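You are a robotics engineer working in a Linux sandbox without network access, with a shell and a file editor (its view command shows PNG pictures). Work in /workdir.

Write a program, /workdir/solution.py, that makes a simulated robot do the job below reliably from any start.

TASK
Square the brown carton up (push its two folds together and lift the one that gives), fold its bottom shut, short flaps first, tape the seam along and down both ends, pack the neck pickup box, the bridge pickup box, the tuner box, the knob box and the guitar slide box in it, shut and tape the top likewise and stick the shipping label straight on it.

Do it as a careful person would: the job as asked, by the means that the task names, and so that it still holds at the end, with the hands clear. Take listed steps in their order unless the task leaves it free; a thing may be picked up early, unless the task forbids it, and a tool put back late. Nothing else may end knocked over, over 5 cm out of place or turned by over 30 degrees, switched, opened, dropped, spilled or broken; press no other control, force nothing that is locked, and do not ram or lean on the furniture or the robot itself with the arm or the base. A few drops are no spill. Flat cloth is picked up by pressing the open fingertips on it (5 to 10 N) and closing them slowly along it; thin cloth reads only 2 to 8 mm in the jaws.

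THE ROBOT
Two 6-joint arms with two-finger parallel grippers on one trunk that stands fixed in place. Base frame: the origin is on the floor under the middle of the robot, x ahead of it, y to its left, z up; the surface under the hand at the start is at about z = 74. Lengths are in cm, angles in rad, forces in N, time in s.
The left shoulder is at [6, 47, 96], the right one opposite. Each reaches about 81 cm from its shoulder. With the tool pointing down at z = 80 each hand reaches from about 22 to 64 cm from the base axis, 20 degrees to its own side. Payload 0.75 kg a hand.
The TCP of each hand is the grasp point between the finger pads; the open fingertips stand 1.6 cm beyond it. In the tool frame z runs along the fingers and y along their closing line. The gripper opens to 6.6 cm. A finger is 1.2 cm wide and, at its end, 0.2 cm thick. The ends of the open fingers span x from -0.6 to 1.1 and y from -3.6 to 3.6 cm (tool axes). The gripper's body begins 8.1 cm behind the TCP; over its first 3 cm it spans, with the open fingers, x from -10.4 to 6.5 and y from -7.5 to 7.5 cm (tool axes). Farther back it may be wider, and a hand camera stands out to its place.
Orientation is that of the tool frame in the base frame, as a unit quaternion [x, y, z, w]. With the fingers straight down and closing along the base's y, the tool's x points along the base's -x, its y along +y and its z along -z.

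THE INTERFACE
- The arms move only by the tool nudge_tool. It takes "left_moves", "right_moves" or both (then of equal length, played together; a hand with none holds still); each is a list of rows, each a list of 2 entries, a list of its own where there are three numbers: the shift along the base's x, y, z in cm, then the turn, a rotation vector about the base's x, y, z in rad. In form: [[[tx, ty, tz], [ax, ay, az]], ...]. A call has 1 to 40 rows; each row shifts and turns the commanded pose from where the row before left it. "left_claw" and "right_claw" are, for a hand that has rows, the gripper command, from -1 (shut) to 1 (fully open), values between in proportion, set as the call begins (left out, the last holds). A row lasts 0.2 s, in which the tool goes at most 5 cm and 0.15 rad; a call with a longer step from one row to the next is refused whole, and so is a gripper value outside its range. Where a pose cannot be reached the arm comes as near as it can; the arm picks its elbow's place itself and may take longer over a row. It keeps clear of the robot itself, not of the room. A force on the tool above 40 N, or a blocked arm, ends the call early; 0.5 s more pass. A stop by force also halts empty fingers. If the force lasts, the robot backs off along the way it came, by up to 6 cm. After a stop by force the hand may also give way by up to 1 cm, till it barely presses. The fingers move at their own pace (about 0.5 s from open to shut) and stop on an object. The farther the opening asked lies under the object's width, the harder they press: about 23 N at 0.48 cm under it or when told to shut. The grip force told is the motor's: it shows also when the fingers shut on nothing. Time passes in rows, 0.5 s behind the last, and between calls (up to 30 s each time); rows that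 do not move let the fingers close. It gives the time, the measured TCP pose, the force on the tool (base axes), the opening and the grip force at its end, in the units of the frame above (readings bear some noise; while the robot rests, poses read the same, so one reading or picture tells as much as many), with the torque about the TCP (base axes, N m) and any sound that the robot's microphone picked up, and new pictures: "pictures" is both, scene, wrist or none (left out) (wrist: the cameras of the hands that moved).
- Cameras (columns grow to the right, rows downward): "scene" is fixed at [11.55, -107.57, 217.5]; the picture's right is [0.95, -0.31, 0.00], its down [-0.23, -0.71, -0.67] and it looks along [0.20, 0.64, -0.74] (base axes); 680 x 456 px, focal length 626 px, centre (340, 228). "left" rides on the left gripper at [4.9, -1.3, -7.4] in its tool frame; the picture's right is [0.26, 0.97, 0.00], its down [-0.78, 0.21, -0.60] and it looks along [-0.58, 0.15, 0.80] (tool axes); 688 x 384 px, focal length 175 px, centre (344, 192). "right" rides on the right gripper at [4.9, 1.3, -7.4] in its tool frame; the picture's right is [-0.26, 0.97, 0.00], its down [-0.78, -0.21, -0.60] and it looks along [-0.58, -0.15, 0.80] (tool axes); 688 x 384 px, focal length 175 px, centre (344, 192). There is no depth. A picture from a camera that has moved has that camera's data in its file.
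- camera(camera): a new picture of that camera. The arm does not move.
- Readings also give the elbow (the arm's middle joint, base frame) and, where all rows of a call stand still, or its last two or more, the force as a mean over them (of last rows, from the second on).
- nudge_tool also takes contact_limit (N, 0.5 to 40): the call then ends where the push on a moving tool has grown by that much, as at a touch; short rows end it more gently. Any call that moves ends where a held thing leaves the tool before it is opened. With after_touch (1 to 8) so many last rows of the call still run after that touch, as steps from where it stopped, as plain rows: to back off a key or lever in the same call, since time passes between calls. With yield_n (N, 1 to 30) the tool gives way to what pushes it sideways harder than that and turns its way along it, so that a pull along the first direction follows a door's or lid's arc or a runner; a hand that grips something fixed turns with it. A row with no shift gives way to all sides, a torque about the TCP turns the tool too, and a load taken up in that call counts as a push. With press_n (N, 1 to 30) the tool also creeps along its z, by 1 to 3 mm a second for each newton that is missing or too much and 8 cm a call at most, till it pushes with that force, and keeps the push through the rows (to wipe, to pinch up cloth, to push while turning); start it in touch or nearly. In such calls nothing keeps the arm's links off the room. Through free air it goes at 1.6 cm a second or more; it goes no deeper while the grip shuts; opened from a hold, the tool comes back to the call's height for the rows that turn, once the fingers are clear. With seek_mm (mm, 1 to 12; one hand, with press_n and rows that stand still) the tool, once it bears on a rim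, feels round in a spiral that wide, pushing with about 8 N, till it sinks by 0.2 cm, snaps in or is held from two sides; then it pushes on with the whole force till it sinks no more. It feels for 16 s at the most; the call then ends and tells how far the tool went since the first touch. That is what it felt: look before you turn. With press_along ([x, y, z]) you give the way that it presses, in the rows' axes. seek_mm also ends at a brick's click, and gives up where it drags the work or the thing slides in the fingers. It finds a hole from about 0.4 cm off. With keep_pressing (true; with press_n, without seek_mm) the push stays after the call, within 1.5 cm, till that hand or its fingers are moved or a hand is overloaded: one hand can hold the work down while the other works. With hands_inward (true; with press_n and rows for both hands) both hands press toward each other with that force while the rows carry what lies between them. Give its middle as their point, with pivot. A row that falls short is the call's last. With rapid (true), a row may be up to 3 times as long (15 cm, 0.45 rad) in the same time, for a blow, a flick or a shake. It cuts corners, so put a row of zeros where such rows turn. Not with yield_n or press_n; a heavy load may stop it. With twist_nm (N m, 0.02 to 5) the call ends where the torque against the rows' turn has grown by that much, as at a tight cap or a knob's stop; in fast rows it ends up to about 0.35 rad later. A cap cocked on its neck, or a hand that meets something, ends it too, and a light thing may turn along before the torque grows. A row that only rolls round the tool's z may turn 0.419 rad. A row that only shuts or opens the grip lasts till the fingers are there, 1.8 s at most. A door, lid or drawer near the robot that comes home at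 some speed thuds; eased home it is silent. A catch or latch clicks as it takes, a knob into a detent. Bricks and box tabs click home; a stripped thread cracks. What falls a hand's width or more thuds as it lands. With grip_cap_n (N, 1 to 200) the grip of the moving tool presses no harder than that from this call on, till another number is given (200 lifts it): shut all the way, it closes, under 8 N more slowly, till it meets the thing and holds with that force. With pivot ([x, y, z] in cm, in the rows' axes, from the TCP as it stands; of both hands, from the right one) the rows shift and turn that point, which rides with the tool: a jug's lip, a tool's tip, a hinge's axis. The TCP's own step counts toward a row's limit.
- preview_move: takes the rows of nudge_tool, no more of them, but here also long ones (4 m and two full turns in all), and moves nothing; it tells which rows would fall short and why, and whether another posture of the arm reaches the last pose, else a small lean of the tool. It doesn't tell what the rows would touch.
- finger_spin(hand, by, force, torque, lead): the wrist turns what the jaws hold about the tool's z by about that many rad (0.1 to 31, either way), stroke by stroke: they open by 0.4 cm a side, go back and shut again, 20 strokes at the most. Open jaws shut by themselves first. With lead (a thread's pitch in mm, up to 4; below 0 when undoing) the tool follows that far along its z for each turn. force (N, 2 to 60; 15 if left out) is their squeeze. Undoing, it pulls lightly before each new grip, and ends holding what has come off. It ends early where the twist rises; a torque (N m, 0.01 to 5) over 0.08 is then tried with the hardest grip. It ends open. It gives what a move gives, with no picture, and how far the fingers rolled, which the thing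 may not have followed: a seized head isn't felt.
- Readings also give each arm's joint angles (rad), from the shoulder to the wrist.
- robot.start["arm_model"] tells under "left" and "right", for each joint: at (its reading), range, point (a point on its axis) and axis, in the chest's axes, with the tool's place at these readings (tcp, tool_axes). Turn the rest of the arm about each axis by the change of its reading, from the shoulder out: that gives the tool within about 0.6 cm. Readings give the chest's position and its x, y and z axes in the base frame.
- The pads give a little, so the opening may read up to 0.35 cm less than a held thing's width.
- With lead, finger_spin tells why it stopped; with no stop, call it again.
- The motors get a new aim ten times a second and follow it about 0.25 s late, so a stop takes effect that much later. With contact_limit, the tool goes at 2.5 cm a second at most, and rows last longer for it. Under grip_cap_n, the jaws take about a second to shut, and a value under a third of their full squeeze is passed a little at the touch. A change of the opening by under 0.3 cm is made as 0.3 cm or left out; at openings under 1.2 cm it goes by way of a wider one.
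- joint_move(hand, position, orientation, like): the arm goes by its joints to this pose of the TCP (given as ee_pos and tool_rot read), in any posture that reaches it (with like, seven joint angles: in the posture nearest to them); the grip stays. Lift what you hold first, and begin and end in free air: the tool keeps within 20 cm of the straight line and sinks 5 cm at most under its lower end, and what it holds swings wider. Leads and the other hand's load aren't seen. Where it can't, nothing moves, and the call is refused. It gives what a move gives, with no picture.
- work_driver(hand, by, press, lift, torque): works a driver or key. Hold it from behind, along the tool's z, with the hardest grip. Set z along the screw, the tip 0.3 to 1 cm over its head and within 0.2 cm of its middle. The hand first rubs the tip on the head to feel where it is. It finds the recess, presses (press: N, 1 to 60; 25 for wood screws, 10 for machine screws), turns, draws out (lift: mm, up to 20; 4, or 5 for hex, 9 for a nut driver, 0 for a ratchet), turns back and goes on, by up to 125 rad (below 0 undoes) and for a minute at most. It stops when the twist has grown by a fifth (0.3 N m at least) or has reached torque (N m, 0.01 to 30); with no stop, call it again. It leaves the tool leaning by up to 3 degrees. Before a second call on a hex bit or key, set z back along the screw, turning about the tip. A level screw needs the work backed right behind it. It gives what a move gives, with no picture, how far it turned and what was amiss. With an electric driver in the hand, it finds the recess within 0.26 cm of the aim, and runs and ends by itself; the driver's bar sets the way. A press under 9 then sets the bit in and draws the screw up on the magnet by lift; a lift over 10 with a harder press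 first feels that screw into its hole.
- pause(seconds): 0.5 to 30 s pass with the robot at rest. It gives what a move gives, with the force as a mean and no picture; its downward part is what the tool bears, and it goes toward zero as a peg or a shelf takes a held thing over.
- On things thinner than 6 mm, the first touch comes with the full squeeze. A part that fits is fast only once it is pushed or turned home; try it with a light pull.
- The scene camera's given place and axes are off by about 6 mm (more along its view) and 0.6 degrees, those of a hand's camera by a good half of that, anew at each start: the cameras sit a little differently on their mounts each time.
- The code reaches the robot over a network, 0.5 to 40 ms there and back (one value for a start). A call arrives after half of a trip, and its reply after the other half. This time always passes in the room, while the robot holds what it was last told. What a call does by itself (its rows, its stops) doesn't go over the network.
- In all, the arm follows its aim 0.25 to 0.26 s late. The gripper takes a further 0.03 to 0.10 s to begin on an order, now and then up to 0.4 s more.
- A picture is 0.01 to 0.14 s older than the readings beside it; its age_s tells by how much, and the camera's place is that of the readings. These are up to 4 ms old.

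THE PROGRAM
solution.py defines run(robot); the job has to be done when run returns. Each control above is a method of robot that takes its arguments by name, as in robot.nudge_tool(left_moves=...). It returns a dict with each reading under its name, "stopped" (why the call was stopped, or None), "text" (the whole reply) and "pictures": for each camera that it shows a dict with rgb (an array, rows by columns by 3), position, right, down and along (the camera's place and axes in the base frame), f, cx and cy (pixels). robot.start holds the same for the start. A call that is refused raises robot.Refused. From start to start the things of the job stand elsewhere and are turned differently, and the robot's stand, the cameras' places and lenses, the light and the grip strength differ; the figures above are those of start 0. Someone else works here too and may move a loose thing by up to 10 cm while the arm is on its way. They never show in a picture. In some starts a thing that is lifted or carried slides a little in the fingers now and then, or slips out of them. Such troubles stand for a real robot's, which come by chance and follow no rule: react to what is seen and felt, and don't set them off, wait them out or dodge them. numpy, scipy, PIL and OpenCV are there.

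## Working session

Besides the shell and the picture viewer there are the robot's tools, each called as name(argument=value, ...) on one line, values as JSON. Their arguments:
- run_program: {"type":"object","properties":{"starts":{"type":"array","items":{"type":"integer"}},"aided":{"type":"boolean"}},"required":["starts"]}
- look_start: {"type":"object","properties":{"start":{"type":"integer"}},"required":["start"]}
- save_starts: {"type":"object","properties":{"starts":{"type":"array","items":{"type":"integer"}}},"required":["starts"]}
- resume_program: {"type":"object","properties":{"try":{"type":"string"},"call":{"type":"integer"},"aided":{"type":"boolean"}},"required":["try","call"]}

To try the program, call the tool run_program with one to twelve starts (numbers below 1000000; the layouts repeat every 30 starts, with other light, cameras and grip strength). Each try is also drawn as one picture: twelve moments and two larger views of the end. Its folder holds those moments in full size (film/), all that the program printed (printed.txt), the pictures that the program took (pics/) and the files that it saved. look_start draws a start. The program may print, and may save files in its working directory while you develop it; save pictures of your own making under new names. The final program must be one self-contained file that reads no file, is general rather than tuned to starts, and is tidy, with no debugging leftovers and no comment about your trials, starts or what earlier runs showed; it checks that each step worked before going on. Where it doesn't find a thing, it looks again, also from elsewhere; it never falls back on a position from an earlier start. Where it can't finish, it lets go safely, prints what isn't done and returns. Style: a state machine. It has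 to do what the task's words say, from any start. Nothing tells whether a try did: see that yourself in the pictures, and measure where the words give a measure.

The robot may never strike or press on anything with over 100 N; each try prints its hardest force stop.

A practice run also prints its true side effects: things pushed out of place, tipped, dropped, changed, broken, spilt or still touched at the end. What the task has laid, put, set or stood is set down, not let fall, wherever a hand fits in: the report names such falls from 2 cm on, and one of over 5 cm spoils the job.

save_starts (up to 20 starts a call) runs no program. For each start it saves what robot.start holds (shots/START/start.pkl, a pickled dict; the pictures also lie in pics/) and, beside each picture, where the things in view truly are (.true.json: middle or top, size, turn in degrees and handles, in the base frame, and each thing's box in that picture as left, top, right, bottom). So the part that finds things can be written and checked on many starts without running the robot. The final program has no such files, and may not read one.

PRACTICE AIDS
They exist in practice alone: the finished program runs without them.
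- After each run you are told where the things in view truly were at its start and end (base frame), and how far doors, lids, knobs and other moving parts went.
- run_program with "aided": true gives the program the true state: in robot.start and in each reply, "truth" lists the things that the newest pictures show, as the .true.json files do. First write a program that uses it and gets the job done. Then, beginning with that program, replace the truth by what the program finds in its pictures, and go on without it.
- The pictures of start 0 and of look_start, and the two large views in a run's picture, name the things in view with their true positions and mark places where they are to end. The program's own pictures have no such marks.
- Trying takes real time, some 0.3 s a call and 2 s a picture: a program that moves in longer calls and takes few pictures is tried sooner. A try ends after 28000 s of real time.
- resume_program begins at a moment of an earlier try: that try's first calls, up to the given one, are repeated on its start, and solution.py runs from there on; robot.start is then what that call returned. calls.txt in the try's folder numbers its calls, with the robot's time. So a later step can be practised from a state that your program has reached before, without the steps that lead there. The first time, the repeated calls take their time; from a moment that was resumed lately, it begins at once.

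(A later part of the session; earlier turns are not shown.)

```bash
cd /workdir; cat new/job.py new/handle.py new/things.py
```

```text
# ---------------------------------------------------------------- the state machine

class Job(Packing):
    """Each state does one step, checks it and gives the next state; a step that fails is let go of and tried again."""
    STATES = ('survey', 'park_gun', 'clear_bench', 'bring_to_bench', 'square_up', 'stand_carton', 'fold_bottom', 'tape_bottom',
              'turn_over', 'open_top', 'pack_boxes', 'fold_top', 'tape_top', 'put_label', 'return_gun', 'done')
    TRIES = 6

    def __init__(self, robot):
        super().__init__(robot)
        self.state, self.failures = self.STATES[0], Counter()

    def work(self):
        while self.state != 'done':
            try:
                self.state = getattr(self, self.state)() or self.STATES[self.STATES.index(self.state) + 1]
            except (Failed, self.robot.Refused, np.linalg.LinAlgError, cv2.error) as why:
                print('%s: %s' % (self.state, why))
                self.failures[self.state] += 1
                self.let_go(why)
                if self.failures[self.state] == self.TRIES:
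                    print('Not done:', ', '.join(self.STATES[self.STATES.index(self.state):-1]))
                    return

    def let_go(self, why):
        """Sets down what is held, and takes the hands up and away."""
        for arm in self.arm.values():
            arm.reset()
        if isinstance(why, Slipped):
            self.load = None
        for step in [self.unload, self.unload, self.lower, self.withdraw] + [lambda h=h: self.rest(h) for h in HANDS]:
            with suppress(Failed, self.robot.Refused):
                step()

    def unload(self):
        if self.load:
            self.load[1]()

    def lower(self):
        """Lets a load that could not be put in its place down on what is under it."""
        (hand, _), self.load, height = self.load or (None, None), None, np.inf
        while hand and self.arm[hand].pose.p[2] < height - 1:
            height = self.arm[hand].pose.p[2]
            self.press(hand, 5, rows=25)

    def withdraw(self):
        self.grip(**{h: min(6.6, arm.width + 1.5) for h, arm in self.arm.items() if not (self.nipped and arm is self.left)})
        self.move(**{h: back_off(arm.goal, 4) if arm.goal.R[2, 2] > -.77 else arm.raised(arm.goal, arm.goal.p[2] + 4)
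                     for h, arm in self.arm.items()}, step=1)

    def survey(self):
        self.travel(95, **VANTAGES[0], left_claw=1, right_claw=1)
        views = self.look('right')
        self.rest('right')
        views += self.look('scene', 'left')
        for thing in [self.flat, self.gun, self.label] + self.items:
            if not self.pick_out(thing, views):
                self.find(thing, *HANDS)
        self.see_wall()

    def park_gun(self):
        self.move_gun(PARK)

    def clear_bench(self):
        for item in self.items * 2:
            inner, hands = {'left': 19, 'right': 32}[item.hand], self.fold_points(self.fold_place())
            if (item.corners(item.pose)[:, 1] * SIDE[item.hand]).min() < inner or clearance(hands, item.boxes()) < .6:
                self.move_aside(item, inner + 5, hands)

    def bring_to_bench(self):
        if self.failures['bring_to_bench']:
            for thing in [self.flat] + self.items:
                self.find(thing, *HANDS)
            self.rest()
            self.clear_bench()
        shift, turn = self.find(self.flat, *HANDS).gap(BENCH)
        if shift > 2 or turn > .09:
            if clearance(self.fold_points(self.fold_place()), self.label.boxes()) < .3:
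                self.push_flat()
            self.carry_flat()
        shift, turn = self.flat.pose.gap(BENCH)
        if shift > 2.5 or turn > .11:
            raise Failed('the flat carton did not come to the bench')

    def square_up(self):
        if self.failures['square_up']:
            if self.see_tube(3, 25, 50, 75, 90) > 80:
                return
            if self.flat.angle < 10 and self.flat.pose.gap(BENCH)[0] > 3:
                return 'bring_to_bench'
        self.pin_flat((.56, .66, .46)[self.failures['square_up'] % 3])
        if not self.lift_fold():
            raise Failed('the fold did not give')

    def stand_carton(self):
        if not self.carton:
            self.stand_up()
        self.find_carton()

    def fold_bottom(self):
        self.fold_flaps(107, 3.6)

    def fold_flaps(self, deepest, low):
        again = self.failures[self.state]
        if again:
            self.see_flaps()
            if self.displaced(MIDDLE, 4.5):
                self.shift(MIDDLE)
                self.rest()
                self.see_flaps()
        loose = self.carton.upper[:2].min() < 72
        if loose:
            if again and self.carton.upper[2:].max() > -5:
                self.splay_longs(35)
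            if self.carton.upper[2:].min() < -25:
                self.gather()
            self.fold_shorts(deepest)
            self.pinch_near(low)
        self.fold_far(pinching=loose)
        self.fold_near()
        if self.carton.upper[:2].min() < 72 or self.carton.upper[2:].min() < 30:
            raise Failed('the flaps are not folded in')

    def displaced(self, spot, by):
        """Whether the carton stands more than so many cm, or the like in its turn, off a spot."""
        shift, turn = self.carton.frame.gap(spot + UP * (self.carton.frame.p[2] - TABLE))
        return max(shift, 20 * turn) > by

    def tape_bottom(self):
        self.find_carton()
        if not self.taped:
            if self.displaced(STATION, 3.5):
                self.shift(STATION)
            self.tape_seam()
        self.taped = False
        if min(self.tape_cover()) < .8:
            raise Failed('the tape does not cover the seam and both ends')

    def turn_over(self):
        if self.failures['turn_over']:
            self.find_carton()
        if self.carton.on_skirt:
            self.flip(MIDDLE + (-1, 0, 0))

    def open_top(self):
        self.splay_shorts()
        self.splay_longs(100)
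        if self.carton.upper.max() > -15:
            raise Failed('the flaps do not stay open')
        self.rest()

    def pack_boxes(self):
        for item in self.items:
            if item.pose:
                other = HANDS[item.hand == 'left']
                if self.arm[other].goal.gap(REST[other])[0] > 5:
                    self.rest(other)
                self.pack(item)
                self.failures[self.state] = 0
        self.rest('right')

    def fold_top(self):
        self.fold_flaps(103, 3.9)

    def tape_top(self):
        self.tape_bottom()

    def put_label(self):
        if not self.nipped and not (self.failures['put_label'] and self.see_label() is not None):
            clear = level_pose(42, np.clip(self.gun_home.p[1] + 25, -2, 12), 20)
            self.find_carton()
            if self.displaced(clear, 3.5):
                self.shift(clear)
            self.rest('right')
            self.peel_label()
        if self.nipped:
            self.stick_label()
        label = self.see_label()
        if label is None:
            raise Failed('the label is not on the carton')
        if abs(label[2]) > 8:
            print('Not done well: the label lies %.0f degrees askew' % abs(label[2]))
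        self.rest()

    def return_gun(self):
        self.move_gun(self.gun_home)


def run(robot):
    Job(robot).work()


# ---------------------------------------------------------------- moving the gun and the boxes

PARK = Pose((52, -64, TABLE + 2.9), Rz(-50))
PITCH = 8


class Handling(Eyes):
    """Picks things up and sets them down. `load` is the hand that holds something, and how to set that down."""
    load = grasp = gun_home = None

    def take_gun(self, grasps, bound_for):
        """Grips the gun with that one of the `grasps` which leaves the arm freest here and where the gun is bound for."""
        def ease(grasp):
            holds = [pose @ grasp + UP * z for pose in (self.gun.pose, bound_for) for z in (0, 10)]
            return min(.3, *[min(self.right.margin(p), self.right.solve(p)[4]) if self.right.solve(p) is not None else -1 for p in holds])

        def hover(pose):
            self.grasp = max(grasps, key=ease)
            self.travel(87, right=pose @ self.grasp + UP * 4.5, right_claw=claw(5))
        self.find(self.gun, 'right')
        hold = self.close_on(self.gun, hover, 'right') @ self.grasp
        self.gun_home = self.gun_home or self.gun.pose
        self.reach(right=[hold + UP * 3.5, hold], step=1)
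        self.clamp('right', 1.5, 3, self.gun.name)
        self.load = 'right', lambda: self.lay_gun(PARK)
        self.move(right=[hold + UP * 2, hold + UP * 7], step=1.5, holding=True)

    def lay_gun(self, spot):
        hold = spot @ self.grasp
        self.travel(84, right=hold + UP * 2, holding=True)
        self.press('right', 5, rows=16)
        self.grip(right=5)
        self.load, self.gun.pose = None, spot
        self.move(right=self.right.goal + UP * 7)

    def move_gun(self, spot):
        self.take_gun([Pose((-4.7, -1.78, .3), tool(0, tilt)) for tilt in (35, 28, 42, 20, 50, 12)], spot)
        self.lay_gun(spot)
        shift, turn = self.spot(self.gun, 'scene', 'right').gap(spot)
        self.rest('right')
        if shift > 3 or turn > .25:
            raise Failed('the tape gun is not where it should lie')

    def plan_grasp(self, item):
        """The plainest untried grasp of a box that is in reach and clear of the rest: the tool pose in the box's frame."""
        arm, height, obstacles = self.arm[item.hand], item.size[2], self.obstacles(item)
        least, best, out = np.inf, None, heading(item.pose.p - arm.shoulder)
        for turn in 0, 180, 90, 270:
            length, width = item.size[:2][::-1 if turn % 180 else 1]
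            twist, points = abs(wrap(item.pose.yaw + turn - out)), hand_points(min(6.6, width + 2))
            if twist > 135 or width > 5.7:
                continue
            for along, pitch, lean in product(np.linspace(-1, 1, 5) * (length / 2 - 1.9), (8, 2, 14, -4, 20, -12, 32, 45),
                                              sorted(range(-30, 31, 6), key=abs)):
                cost = twist / 60 + 2 * (width > length) + along ** 2 / 2 + ((pitch - PITCH) / 6) ** 2 + (lean / 8) ** 2
                if cost > least:
                    continue
                grasp = Pose(R=Rz(turn)) @ Pose((along, 0, height / 2 - .1 - abs(lean) / 40 - abs(pitch - PITCH) / 50), Rx(lean) @ tool(0, pitch))
                grasp += UP * max(0, .35 - height / 2 - grasp(points)[:, 2].min())
                hold, bite = item.pose @ grasp, height / 2 - grasp(TIP)[2] - width / 2 * np.tan(np.radians(abs(lean)))
                if bite < .6 or min(arm.margin(hold), arm.margin(hold + UP * 4), arm.margin(back_off(hold, 8))) < .08:
                    continue
                cost += 30 * max(0, 1.4 - clearance(np.vstack([back_off(hold, by)(points) for by in (0, 2, 4)]), obstacles)) ** 2
                cost += sum(8 * max(0, 1 - hold.gap(other)[1] / .4) for other in item.tried)
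                if cost < least:
                    least, best = cost, grasp
        if not best:
            raise Failed('the %s is out of reach' % item.name)
        return best

    def span(self, item):
        """The width of a box between the fingers."""
        return item.size[np.abs(self.grasp.R[:2, 1]).argmax()]

    def pick(self, item):
        """Takes a box off the table."""
        hand, arm = item.hand, self.arm[item.hand]

        def hover(pose):
            self.grasp = self.plan_grasp(item)
            self.travel(94 if self.carton else 87, **{hand: back_off(pose @ self.grasp, 8), hand + '_claw': claw(self.span(item) + 2)})
            self.reach(**{hand: back_off(pose @ self.grasp, 4.2)}, step=1.5)
        if item.tumbled:
            self.find(item, hand)
        origin = self.close_on(item, hover, hand)
        self.grasp = self.plan_grasp(item)
        hold = origin @ self.grasp
        if hold.gap(arm.goal)[1] > .3:
            self.move(**{hand: [back_off(arm.goal, 2), back_off(hold, 6)]})
        self.reach(**{hand: back_off(hold, 3.5)}, step=1.5)
        item.tried.append(hold)
        self.move(**{hand: hold}, step=1)
        self.clamp(hand, self.span(item) - .8, self.span(item) + .9, item.name)
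        self.load, item.tumbled, item.tried = (hand, lambda: self.set_down(item, origin)), True, []
        self.move(**{hand: [hold + UP * 1.5, back_off(hold, 6)]}, holding=True)

    def set_down(self, item, spot):
        hand, end = item.hand, spot @ self.grasp
        self.travel(94 if self.carton else 88, **{hand: end + UP * 4}, holding=True)
        self.move(**{hand: end + UP * .8}, holding=True)
        self.press(hand, 5, rows=6)
        self.grip(**{hand: self.span(item) + 1.6})
        self.load, item.pose = None, spot
        self.move(**{hand: [back_off(end, 4), back_off(end, 6) + UP * 5]})

    def free_spot(self, item, inner, shunned=None):
        """The nearest free spot for the held box: in easy reach, `inner` cm or more to its hand's side, off the `shunned` points."""
        arm, side, obstacles = self.arm[item.hand], SIDE[item.hand], self.obstacles(item)
        points, view = hand_points(min(6.6, self.span(item) + 2)), self.look('scene')[0]
        least, best = np.inf, None
        for x, y, turn in grid((36, inner, -60), (60, 56, 60), 13):
            p = vec(x, y * side, item.pose.p[2])
            spot = Pose(p, Rz(heading(p - arm.shoulder) + turn - heading(-self.grasp.R[:, 0])))
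            cost = np.linalg.norm(p - item.pose.p) / 10 + (turn / 40) ** 2 + max(0, np.linalg.norm((p - arm.shoulder)[:2]) - 53)
            if cost > least or (item.corners(spot)[:, 1] * side).min() < inner or arm.margin(spot @ self.grasp + UP * 4) < .08:
                continue
            swept = np.vstack([back_off(spot @ self.grasp, by)(points) for by in (0, 4)])
            cost += 10 * max(0, 3 - clearance(item.corners(spot, 4), obstacles)) + 30 * max(0, 1.4 - clearance(swept, obstacles))
            cost += 0 if shunned is None else 10 * max(0, 2.5 - clearance(shunned, [(spot, item.size)]))
            cost += (view.at(item.corners(spot, 4) * (1, 1, 0) + TABLE * UP).mean(1) < -1.1).sum() / 4
            if cost < least:
                least, best = cost, spot
        if not best:
            raise Failed('there is no room for the %s' % item.name)
        return best

    def move_aside(self, item, inner, shunned):
        self.pick(item)
        self.set_down(item, self.free_spot(item, inner, shunned))
        self.spot(item, 'scene', item.hand)
        item.tumbled = False
        self.rest(item.hand)


# ---------------------------------------------------------------- the things

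LONG, WIDE, DEEP, FLAP = 22.6, 16.6, 10.1, 8.0
ON_SKIRT, ON_BOTTOM = DEEP / 2 + FLAP + .05, DEEP / 2 + .2
LEFT_HALF, RIGHT_HALF, BOTH_HALVES = ((22, 0), (74, 76)), ((26, -76), (74, 0)), ((20, -30), (70, 45))
STICKER = face((0, 0, 0), (3.8, 0, 0), (0, 5.7, 0), WHITE)


def level_pose(x, y, yaw, height=0.):
    return Pose((x, y, TABLE + height), Rz(yaw))


def figures_of(pose):
    return vec(pose.p[0], pose.p[1], pose.yaw)


def tube_faces(f):
    """The lying carton, by the (x, y, yaw) of its lowest wall and the angle of its walls."""
    s, c = np.sin(np.radians(f[3])), np.cos(np.radians(f[3]))
    middle = Pose((8.15 * c, 0, 8.15 * s + .15 * c + .15), [[0, -1, 0], [0, 0, -1], [1, 0, 0]])
    return posed(carton_faces(f[3], (0,) * 4, (0,) * 4), level_pose(*f[:3]) @ middle)


class Thing:
    """Something that lies level on the table: how it looks, how it is searched for, and where it was last seen."""

    def __init__(self, name, faces, height, solids, colour, pattern, top, area, yaws, leeway):
        self.name, self.faces, self.height, self.solids = name, faces, height, solids
        self.search = colour, pattern, TABLE + top, area, np.arange(*yaws)
        self.spread, self.pose = (1.3, 1.3, leeway), None

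    def shape(self, figures):
        return posed(self.faces, level_pose(*figures, self.height))

    def guesses(self, places):
        return places

    def adopt(self, figures):
        self.pose = level_pose(*figures[:3], self.height)

    def boxes(self):
        return [(self.pose @ Pose(middle), size) for middle, size in self.solids] if self.pose else []


class Tube(Thing):
    """The carton while it lies on a wall, with its other walls at `angle` to that one."""

    def __init__(self):
        super().__init__('flat carton', None, 0, [((8, 0, 0), (38, 26, 3))], CARD, ringed(38, 26, 8), .6, BOTH_HALVES, (-140, -39, 5), 4)
        self.spread, self.angle = self.spread + (0,), 2.

    def shape(self, figures):
        return tube_faces(figures)

    def guesses(self, places):
        return [np.r_[at, self.angle] for at in places]


class Item(Thing):
    """A box to pack. `berth` tells what it lies on, and the (y, lean) where it goes down and where it ends."""

    def __init__(self, name, colour, size, hand, berth):
        super().__init__(name, None, size[2] / 2, [((0, 0, 0), size)], colour, ringed(*size[:2]), .7 * size[2],
                         LEFT_HALF if hand == 'left' else RIGHT_HALF, (0, 180, 15), 22)
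        self.colour, self.size, self.hand, self.berth = colour, size, hand, berth
        self.spread, self.tumbled, self.tried = self.spread + (0, 0, 0), False, []

    def shape(self, figures):
        return posed(block((0, 0, 0), figures[3:], self.colour), level_pose(*figures[:3], figures[5] / 2))

    def guesses(self, places):
        a, b, c = sorted(self.size, reverse=True)
        sizes = [(a, b, c), (a, c, b), (b, c, a)] if self.tumbled else [self.size]
        return [np.r_[at + (0, 0, turn), size] for at in places for size in sizes for turn in ((0, 90) if size[0] - size[1] < 1 else (0,))]

    def adopt(self, figures):
        self.size, self.height = figures[3:], figures[5] / 2
        self.solids = [((0, 0, 0), self.size)]
        super().adopt(figures)

    def corners(self, pose, n=2):
        return pose(grid(np.divide(self.size, -2), np.divide(self.size, 2), n))


def the_gun():
    faces = np.vstack([block((-8.95, -1.8, .1), (12.7, 2.1, 2.9), RED), drum(3.5, .72, 5.45, -2.35, 2.55, ORANGE),
                       face((3.5, .72, 2.6), (3.8, 0, 0), (0, 3.8, 0), RED, 1), drum(13.9, -5, 1.3, -2.35, 2.5, ORANGE, 8)])
    return Thing('tape gun', faces, 2.9, [((6.7, 0, 0), (17.4, 12.5, 5.8)), ((-9, -1.8, 0), (12.7, 2.4, 3.6))],
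                 RED, [(-3, 0, 30, 14, -1), (-9, -1.8, 12, 3, .55), (3.5, .7, 6, 6, .45)], 5, RIGHT_HALF, (-180, 180, 10), 7)


def the_label():
    faces = np.vstack([block((0, 2.6, -3.8), (12, 11.8, 7.4), BLACK), STICKER])
    return Thing('shipping label', faces, 7.5, [((0, 2.6, -3.75), (12, 11.8, 7.5)), ((0, 0, -.5), (7.6, 11.4, 1))],
                 BLACK, [(0, 2.6, 17, 17, -.2), (0, 2.6, 12, 11.8, 1), (0, 0, 7.6, 11.4, -.8)], 7.5, ((35, 15), (74, 66)),
                 (-135, -44, 15), 14)


def the_items():
    return [Item('neck pickup box', BLUE, (8.5, 5, 3.6), 'left', (0, (-1, 6), (-3.5, 10))),
            Item('bridge pickup box', RED, (8.5, 5, 3.6), 'left', (0, (3.5, 0), (-1.5, 7))),
            Item('tuner box', GREEN, (9, 5.2, 3.4), 'left', (0, (5.3, -5), (4.8, -3))),
            Item('knob box', YELLOW, (5.5, 5, 2.6), 'left', (3.5, (4, 0), (4, 0))),
            Item('guitar slide box', BLACK, (7.2, 3, 3), 'right', (3.6, (-2, 0), (-2, 0)))]


class Carton:
    """The upright carton: its level frame (y along its length), its walls' angle, and the flaps above and below."""

    def __init__(self, frame, upper, lower):
        self.frame, self.angle, self.upper, self.lower = frame, 90., vec(*upper), vec(*lower)

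    @property
    def on_skirt(self):
        return self.lower.max() < 45

    def figures(self):
        return np.r_[figures_of(self.frame), self.frame.p[2], self.angle, self.upper, self.lower]

    def spread(self, loose, flaps):
        """How far the figures may be off: the place by `loose` cm, the upper flaps by `flaps` degrees."""
        return np.r_[loose, loose, 3.5 * loose, .1, 2.5 * self.on_skirt, np.broadcast_to(flaps, 4), [3 * self.on_skirt] * 4]

    @staticmethod
    def shape(f):
        return posed(carton_faces(f[4], f[5:9], f[9:13]), Pose((f[0], f[1], f[3]), Rz(f[2])))

    def adopt(self, f):
        self.frame, self.angle = Pose((f[0], f[1], self.frame.p[2]), Rz(f[2])), f[4]
        self.upper = np.minimum(f[5:9], (110, 110, 90, 90))

    def corners(self):
        faces = self.shape(self.figures())
        return np.vstack([faces[:, 0] + a * faces[:, 1] + b * faces[:, 2] for a in (-1, 1) for b in (-1, 1)])


def clearance(points, boxes):
    """The least distance of the points from any of the boxes (frame, size)."""
    outs = [np.abs(frame.local(points)) - np.divide(size, 2) for frame, size in boxes]
    return min([(np.linalg.norm(np.maximum(out, 0), axis=1) + np.minimum(out.max(1), 0)).min() for out in outs], default=99.)
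```

```bash
cd /workdir; cat new/eyes.py new/tape.py new/pack.py
```

```text
STAND = Pose((0, 0, 41.5)), (32, 130, 83)
REST = {'left': place((36, 36, 102), tool(-25, 10)), 'right': place((26, -64, 95), tool(-40, 20))}
VANTAGES = [{'left': REST['left'], 'right': place((38, -24, 102), tool(25, 10))},
            {'left': place((42, 32, 100), tool(25, 0)), 'right': place((36, -44, 100), tool(25, 0))},
            {'left': place((48, 32, 100), tool(-45, 20)), 'right': place((48, -38, 100), tool(25, 20))},
            {'left': place((42, 38, 100), tool(-45, 0)), 'right': place((48, -26, 100), tool(45, 0))}]


class Eyes(Body):
    """The robot with its cameras, and what it has seen."""

    def __init__(self, robot):
        super().__init__(robot)
        self.errors, self.tints, self.views = Errors(self.arm), {}, []
        self.flat, self.gun, self.label, self.items, self.carton = Tube(), the_gun(), the_label(), the_items(), None

    def look(self, *cameras, loaded=()):
        """New views, with the arms left out of them. A `loaded` hand bears on something, which bends its arm."""
        views = []
        for camera in cameras or CAMERAS:
            view = View(self.robot.camera(camera=camera)['pictures'][camera], camera, self.arm)
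            view.site, view.unrest = self.errors.site(view), 3.5 if camera in loaded else 1
            view.error = self.errors.predict([view])[0]
            for arm in self.arm.values():
                for piece in arm.pieces() if arm is not view.arm else ():
                    view.hide(piece)
            if camera not in self.tints:
                self.tints[camera] = view.table_tint()
            view.balance(self.tints[camera])
            views.append(view)
        return views

    def best_fit(self, shape, guesses, spread, views, bar=.3):
        """The best of the fits from several guesses, or None where none of them is borne out."""
        fits = [Fit(shape, guess, spread, views, self.errors, bar) for guess in guesses]
        return max((fit for fit in fits if fit.merit > 3 and fit.quality > bar + .06), key=lambda fit: fit.merit, default=None)

    def learn(self, fit):
        """Corrects the arms and cameras by a clear sighting."""
        if fit.quality > .48:
            self.errors.learn(fit.views, *fit.lesson())
        for view in fit.views:
            view.error = self.errors.predict([view])[0]

    def pick_out(self, thing, views):
        """Finds a thing anywhere in the views, or more faintly where it was last; gives its pose, or None."""
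        for view in views if self.carton else ():
            view.hide(self.carton.corners())
        last = [figures_of(thing.pose)] if thing.pose else []
        fit = self.best_fit(thing.shape, thing.guesses(likely_places(views, *thing.search) + last), thing.spread, views)
        fit = fit or self.best_fit(thing.shape, thing.guesses(last), thing.spread, views, bar=.22)
        if fit:
            self.learn(fit)
            thing.adopt(fit.figures)
            return thing.pose

    def spot(self, thing, *cameras):
        """Where a thing is now, seen from where the hands are."""
        if not self.pick_out(thing, self.look(*cameras)):
            raise Failed('the %s is not to be seen' % thing.name)
        return thing.pose

    def rest(self, *hands, at=REST):
        """Takes hands up and out of the way."""
        hands = hands or HANDS
        for h in hands:
            if self.arm[h].aim[4] < 0:
                self.swing(h, REST[h], 1)
        self.travel(95, **{h: at[h] for h in hands})

    def find(self, thing, *hands):
        """Looks for a thing from where the hands are, then from other places with the free `hands`."""
        for vantage in [None] + VANTAGES:
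            if vantage:
                self.rest(*hands, at=vantage)
            if self.pick_out(thing, self.look('scene', *hands)):
                return thing.pose
        raise Failed('the %s is not to be found' % thing.name)

    def close_on(self, thing, hover, *hands):
        """Has the hands `hover` at a thing, and again if it turns out to have moved; gives its pose."""
        for _ in range(4):
            expected = thing.pose
            hover(expected)
            if not self.pick_out(thing, self.look('scene', *hands)):
                self.find(thing, *hands)
            elif np.linalg.norm(thing.pose.p - expected.p) < 1.5 and abs(wrap(thing.pose.yaw - expected.yaw, 180)) < 10:
                return thing.pose
        raise Failed('the %s keeps moving' % thing.name)

    def see_tube(self, *angles, loaded=()):
        """The angle of the lying carton's walls, looked for near the given ones."""
        guesses, views = [np.r_[figures_of(self.flat.pose), a] for a in angles], self.look(loaded=loaded)
        fit = self.best_fit(tube_faces, guesses, (1, 1, 3, 9), views) or self.best_fit(tube_faces, guesses, (4, 4, 12, 12), views)
        if not fit:
            raise Failed('the carton is not lying as it should')
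        self.learn(fit)
        self.flat.adopt(fit.figures)
        self.flat.angle = max(2., fit.figures[3])
        return self.flat.angle

    def see_wall(self):
        """Finds the wall on the left, where the table's white ends."""
        ys, score = np.arange(52, 90, .25), 0
        for view in self.look('scene', 'left'):
            shade = view.shades(np.stack(np.broadcast_arrays(np.arange(30., 76), ys[:, None], TABLE), -1))
            drop = shade[:-6] - shade[6:]
            score += np.nan_to_num(np.clip(3 * drop[..., 1] - 2 * drop[..., 2], -.1, .15) * (shade[:-6].mean(-1) > -.6)).mean(1)
        self.left.wall = ys[score.argmax() + 3] + 1

    def see_carton(self, *cameras, flaps=None, loaded=(), survey=False):
        """The frame of the upright carton, whose upper `flaps` are about as given. A `survey` tries all their angles."""
        carton, views = self.carton, self.look(*cameras, loaded=loaded)
        if flaps is not None:
            carton.upper = vec(*flaps)
        guess, spread = carton.figures(), carton.spread(1.3, 9)
        fit = self.best_fit(carton.shape, [guess], spread, views)
        if not fit or fit.quality < .5:
            places = likely_places(views, CARD, ringed(WIDE, LONG), carton.frame.p[2] + 3, BOTH_HALVES, np.arange(-60, 61, 15), 2)
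            places += [guess[:3] + (0, 0, turn) for turn in (-20, -10, 0, 10, 20)]
            fit = self.best_fit(carton.shape, [np.r_[p, guess[3:]] for p in places], carton.spread(2, 14), views)
        if fit and (survey or fit.quality < .5):
            fit = self.best_fit(carton.shape, [self.scan_flaps(fit)], carton.spread(.5, 5), views)
        if not fit:
            raise Failed('the carton is not to be seen')
        self.learn(fit)
        carton.adopt(fit.figures)
        self.views = views
        return carton.frame

    def scan_flaps(self, fit):
        """The figures of a fit, with each upper flap at the angle that the views bear out best."""
        fit.apply()
        figures = fit.figures.copy()
        for k in (7, 8, 5, 6):
            def merit(angle):
                evidence, count = support(Carton.shape(np.r_[figures[:k], angle, figures[k + 1:]]), fit.views, 3)
                return evidence - .45 * count - 4 * (angle != figures[k])
            figures[k] = max([figures[k], *range(-60, 96, 7)], key=merit)
        return figures

    def obstacles(self, *others):
        """The boxes that hold the robot's stand, the wall and everything on the table but the `others`."""
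        boxes = [box for thing in [self.flat, self.gun, self.label] + self.items if thing not in others for box in thing.boxes()]
        boxes += [STAND, (Pose((50, self.left.wall + 10, TABLE)), (200, 20, 200))]
        return boxes + ([(self.carton.frame, (29, 33, 22))] if self.carton else [])


# ---------------------------------------------------------------- taping

STATION = level_pose(40.5, -17.5, 38)
ROLLER = vec(14, -5, 0)


def upright_gun(y, z, lean):
    """The gun with its roller over the seam, its handle leaning `lean` degrees towards +y."""
    return place((0, y, z), Rx(-lean) @ np.array([[0, 0, -1], [0, -1, 0], [-1, 0, 0.]]), ROLLER)


class Taping(Carrying):
    taped = False

    def hold_shut(self):
        """Holds both long flaps down with the open left hand."""
        span = lambda z: self.carton.frame @ place((0, 5, z), tool(-90, 38))
        self.swing('left', span(14) + self.carton.frame.R[:, 1] * 10, 1, left_claw=1)
        self.move(left=span(12))
        self.see_carton('scene', 'left')
        self.reach(left=span(11))
        self.move(left=span(5.3), step=.7, free=False)
        self.press('left', 14, keep=True, rows=6)
        self.see_carton('scene', 'left', flaps=(90, 90, 90, 90), loaded=['left'])

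    def sight_roller(self):
        """Finds how the gun lies in the hand and the carton under it."""
        carton, held, pivot = self.carton, self.right.pose @ self.grasp.inv(), self.grasp.p
        gun = lambda f: held @ amended(Pose(), f[:6], pivot)
        shape = lambda f: np.vstack([posed(self.gun.faces, gun(f)), carton.shape(f[6:])])
        spread = np.r_[.5, .3, .4, 2, 4, 2, carton.spread(.6, (0, 0, 2, 2))]
        fit = self.best_fit(shape, [np.r_[np.zeros(6), carton.figures()]], spread, self.look(loaded=HANDS))
        if not fit:
            raise Failed('the tape gun is not to be seen in the hand')
        self.learn(fit)
        carton.adopt(fit.figures[6:])
        self.grasp = gun(fit.figures).inv() @ self.right.pose

    def run_tape(self):
        """Rolls the tape up one end, along the seam and down the other end."""
        at = lambda *where: self.carton.frame @ upright_gun(*where) @ self.grasp
        height = lambda: self.carton.frame.local((self.right.pose @ self.grasp.inv())(ROLLER))[2]
        go = lambda *steps, **how: self.move(right=[at(*step) for step in steps], holding=True, **how)
        roll = lambda where, force=5, along=-UP, **how: self.rub('right', at(*where), force, along, holding=True, **{'step': .3, **how})

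        def on_wall(side, start, end, lean):
            along = -side * self.carton.frame.R[:, 1]
            for force in 6, 8, 10:
                self.reach(right=at(side * 13.5, start, lean), step=.6, tries=3 * (side < 0), holding=True)
                self.press('right', force, along, rows=16)
                roll((side * 12.6, end, lean), force - .5, along)
                if re.search(r'heard:.*\brip', self.reply['text']):
                    return
                go((side * 14.3, end, lean), (side * 14.3, start, lean), step=.7)
            raise Failed('no tape comes off the roll')
        self.move(right=self.right.goal + UP * 15, holding=True)
        self.swing('right', at(-18, 9, -45), 1, holding=True)
        self.load = 'right', self.stow_gun
        self.sight_roller()
        self.reach(right=at(-15.5, .3, -52), holding=True)
        self.sight_roller()
        on_wall(-1, .3, 4, -52)
        go((-13, 6.8, -48), (-11.8, 7.6, -35), (-9.5, 7.4, -12), step=.5, turn=.05)
        self.sight_roller()
        go((-9.3, 7, -10), step=.5)
        self.press('right', 5, rows=8)
        roll((-2.5, 6.4, -2))
        self.make_way()
        roll((8.5, 6.4, 13))
        top = height()
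        for y in np.arange(10, 14.1, .6):
            roll((y, height(), 15), step=.2, wait=2)
            if height() < top - .4:
                break
        go((13.2, 6.6, 24), (13.9, 6.2, 42), (14, 5.4, 67), step=.5, turn=.05)
        on_wall(1, 5, .7, 67)
        self.taped = True
        go((14.8, 1.2, 56), step=.6)

    def make_way(self):
        """Moves the left hand off the seam, to hold the carton by the far flap."""
        box, span = self.carton.frame, self.left.goal
        hold = lambda: self.carton.frame @ place((4.9, 7.5, 5.3), tool(-140, 54))
        self.move(left=[span + UP * 2, span + box.R @ vec(3, 4, 3), hold() + box.R @ vec(1, 1, 2.5)], left_claw=-1)
        self.sight_roller()
        self.reach(left=hold() + UP * 1.2)
        self.press('left', 14, keep=True)

    def stow_gun(self):
        """Lifts the gun, which cuts the tape, takes it back over the carton and lays it down."""
        aloft = lambda y: self.carton.frame @ upright_gun(y, 10.6, np.interp(y, (-18, 5, 16), (-45, 0, 34))) @ self.grasp
        y = np.clip(1.2 * self.carton.frame.local((self.right.pose @ self.grasp.inv())(ROLLER))[1], -18, 16)
        self.move(right=aloft(y), step=1, holding=True)
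        self.move(right=[aloft(min(y, 5)), aloft(-18)], holding=True)
        self.move(left=[self.left.goal + UP * 4, self.left.goal + vec(-4, 14, 6)])
        self.swing('right', PARK @ self.grasp + UP * 22, 1, holding=True)
        self.load = 'right', lambda: self.lay_gun(PARK)
        self.lay_gun(PARK)

    def tape_seam(self):
        self.hold_shut()
        self.rest('right')
        self.take_gun([Pose((-4.7, -1.78, -.5), tool(0, 38, 180))], PARK)
        self.run_tape()
        self.stow_gun()

    def tape_cover(self):
        """The shares of the seam and of the upper part of either end wall on which tape shows."""
        self.travel(100, **{h: self.carton.frame @ from_end(h, 20, 6, 15) for h in HANDS}, left_claw=1, right_claw=1)
        box = self.see_carton(flaps=(90, 90, 90, 90))
        self.move(**{h: box @ from_end(h, 20, 16, 15) for h in HANDS})
        stretches = [(np.linspace((0, -10.3, 5.3), (0, 10.3, 5.3), 20), UP)]
        stretches += [(np.linspace((0, s * 11.3, 4.4), (0, s * 11.3, 2.2), 6), vec(0, s, 0)) for s in (1, -1)]
        shares = []
        for line, normal in stretches:
            seen, taped = np.zeros((2, len(line)), bool)
            for view in self.views:
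                if unit(box.local(view.frame().p) - line.mean(0)) @ normal > .25:
                    warmth = view.shades(box(line + np.outer((-.6, .6, -5.5, 5.5), (1, 0, 0))[:, None])) @ (1, 0, -1)
                    card = warmth[2:][np.isfinite(warmth[2:])]
                    lead = warmth[:2].min(0) - (np.median(card) if len(card) else np.nan)
                    seen, taped = seen | np.isfinite(lead), taped | (lead > .12)
            shares.append(taped.sum() / max(seen.sum(), 1))
        return shares


# ---------------------------------------------------------------- packing and labelling

FLOOR = -4.5
LABEL_X = -3.6


def nip(y, z, lean, twist):
    """The left hand with its fingers closing upright, pointing along +y, `lean` degrees down and `twist` degrees aside."""
    return place((0, y, z), tool(90, 90 - lean, 90) @ Ry(twist))


class Packing(Taping):
    """`nipped` tells, while the left hand holds the label, its twist on it and the length that stands out of its fingers."""
    nipped = None

    def pack(self, item):
        self.pick(item)
        if self.grasp.R[2, 2] > -np.cos(np.radians(28)):
            self.set_down(item, self.free_spot(item, 22))
            self.pick(item)
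        hand, (under, down, end), width, height = item.hand, item.berth, self.span(item), item.size[2]

        def at(y, lean, up):
            return self.carton.frame @ Pose((1, y, FLOOR + under + height - .1 + up), Rx(-SIDE[hand] * lean) @ tool(0, PITCH))
        above = at(SIDE[hand] * 3.5, 4, 15.5 - under)
        self.travel(93.5, **{hand: above}, holding=True)
        self.see_carton('scene', hand)
        for down, end in (down, end), np.negative((down, end)):
            self.reach(**{hand: [at(*down, 8 - under), at(*down, 4.5 - under / 2)]}, holding=True)
            self.move(**{hand: [at(*down, 1), at(*end, 1)]}, step=.6, free=False, holding=True)
            self.press(hand, 5, rows=6)
            if self.arm[hand].width < width - 1.5:
                raise Slipped('the %s has left the fingers' % item.name)
            if self.carton.frame.local(self.arm[hand].pose.p)[2] < DEEP / 2 - .8:
                break
            self.move(**{hand: at(*end, 8 - under)}, holding=True)
        else:
            raise Failed('the %s does not go down into the carton' % item.name)
        self.grip(**{hand: width + .8})
        self.load = item.pose = None
        self.move(**{hand: [at(*end, 2.5), at(end[0] * .6, end[1], 8 - under), above]}, step=1.5)

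    def plan_nip(self):
        """The least twist of the hand at the label that keeps the arm clear of the carton, the robot's stand and the wall."""
        def cost(twist):
            poses = [self.label.pose @ nip(*step, twist) for step in ((-4.1, 0, 12), (-9, .5, 12), (-13, 7, 12))]
            room = clearance(np.vstack([pose(HAND_POINTS) for pose in poses]), [(self.carton.frame, (WIDE, LONG, DEEP + .5)), STAND])
            return abs(twist) / 10 + 3 * max(0, 2.5 - room) + 30 * max(0, .15 - min(map(self.left.margin, poses)))
        return min(range(-35, 36, 5), key=cost)

    def peel_label(self):
        """Draws the label off its feeder."""
        def hover(pose):
            self.swing('left', pose @ nip(-9, 6, 25, self.plan_nip()), -1, left_claw=claw(3))
            self.reach(left=pose @ nip(-8, .5, 12, self.plan_nip()))
        self.find(self.label, 'right')
        label, twist = self.close_on(self.label, hover, 'left'), self.plan_nip()
        self.move(left=label @ nip(-7, 0, 12, twist), step=.8)
        for edge in vec(4.15, 4.7, 5.1) + abs(twist) / 120:
            self.reach(left=label @ nip(-edge, 0, 12, twist), step=.8)
            self.grip(left=0, wait=6)
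            if self.left.width < .25:
                break
            self.grip(left=3, wait=6)
        else:
            raise Failed('the fingers catch the feeder along with the label')
        for y, z, step in (1.4, .5, .4), (4.9, 2, .6), (8.9, 7, 1):
            self.move(left=label @ nip(-edge - y, z, 12, twist), step=step, free=False)
        self.nipped = twist, 5.7 + edge

    def stick_label(self):
        """Lays the label on the near long flap, free end first, and rubs it down."""
        self.rest('right', at={'right': self.carton.frame @ from_end('right', 19, 14)})
        box, (twist, length) = self.see_carton('scene', 'right'), self.nipped
        hold = lambda y, z, turn=0: box @ Pose((LABEL_X, 0, 0), Rz(180)) @ nip(-y, z, 22, turn)
        arc = lambda angle: hold(length * np.cos(np.radians(angle)) - 5.7, 5.2 + length * np.sin(np.radians(angle)), twist)
        dab = lambda x, y, z=5.4: box @ place((LABEL_X + x, y, z), tool(75, 40))
        self.move(left=self.left.goal + UP * 4)
        self.swing('left', arc(38) + UP * 3, -1)
        self.reach(left=arc(38) + UP)
        box = self.see_carton()
        self.reach(left=arc(38) + UP)
        self.move(left=[arc(a) for a in (30, 18, 10, 4)], step=.6)
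        self.travel(92, right=dab(0, -3, 7), right_claw=-1)
        self.press('right', 8, keep=True)
        self.nipped = None
        self.move(left=arc(4) + UP * .5, left_claw=claw(1.2), wait=5)
        self.move(left=arc(4) + UP * .6 + box.R[:, 1] * 4, step=.6)
        self.move(left=[hold(13.5, 7), hold(13.5, 3.3), hold(11.1, 3.3)], step=1, free=False)
        self.rub('right', dab(0, 5), 6, step=.5)
        for x in (-2.4, 2.4):
            self.move(right=[self.right.goal + UP * 1.2, dab(x, -4.8, 6.4)])
            self.press('right', 6, rows=6)
            self.rub('right', dab(x, 5), 6, step=.7)
        self.move(right=[dab(0, 4, 8), dab(0, -10, 14)], left=[hold(14, 4), hold(15, 16)])

    def see_label(self):
        """The label's (x, y, yaw) on the carton, or None where it does not show there."""
        box = self.find_carton()
        body = self.carton.shape(self.carton.figures())
        shape = lambda f: np.vstack([body, posed(STICKER, box @ Pose((f[0], f[1], 5.5), Rz(f[2])))])
        fit = self.best_fit(shape, [vec(LABEL_X, 0, 0)], (1.5, 1.5, 8), self.views)
        if fit:
            spots = box(grid((-3, -5, 5.4), (3, 5, 5.4), (7, 11, 1)) @ Rz(fit.figures[2]).T + (*fit.figures[:2], 0))
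            white = np.concatenate([likeness(view.at(spots), WHITE) > 0 for view in self.views])
            return fit.figures if white.sum() > .4 * len(white) else None
```

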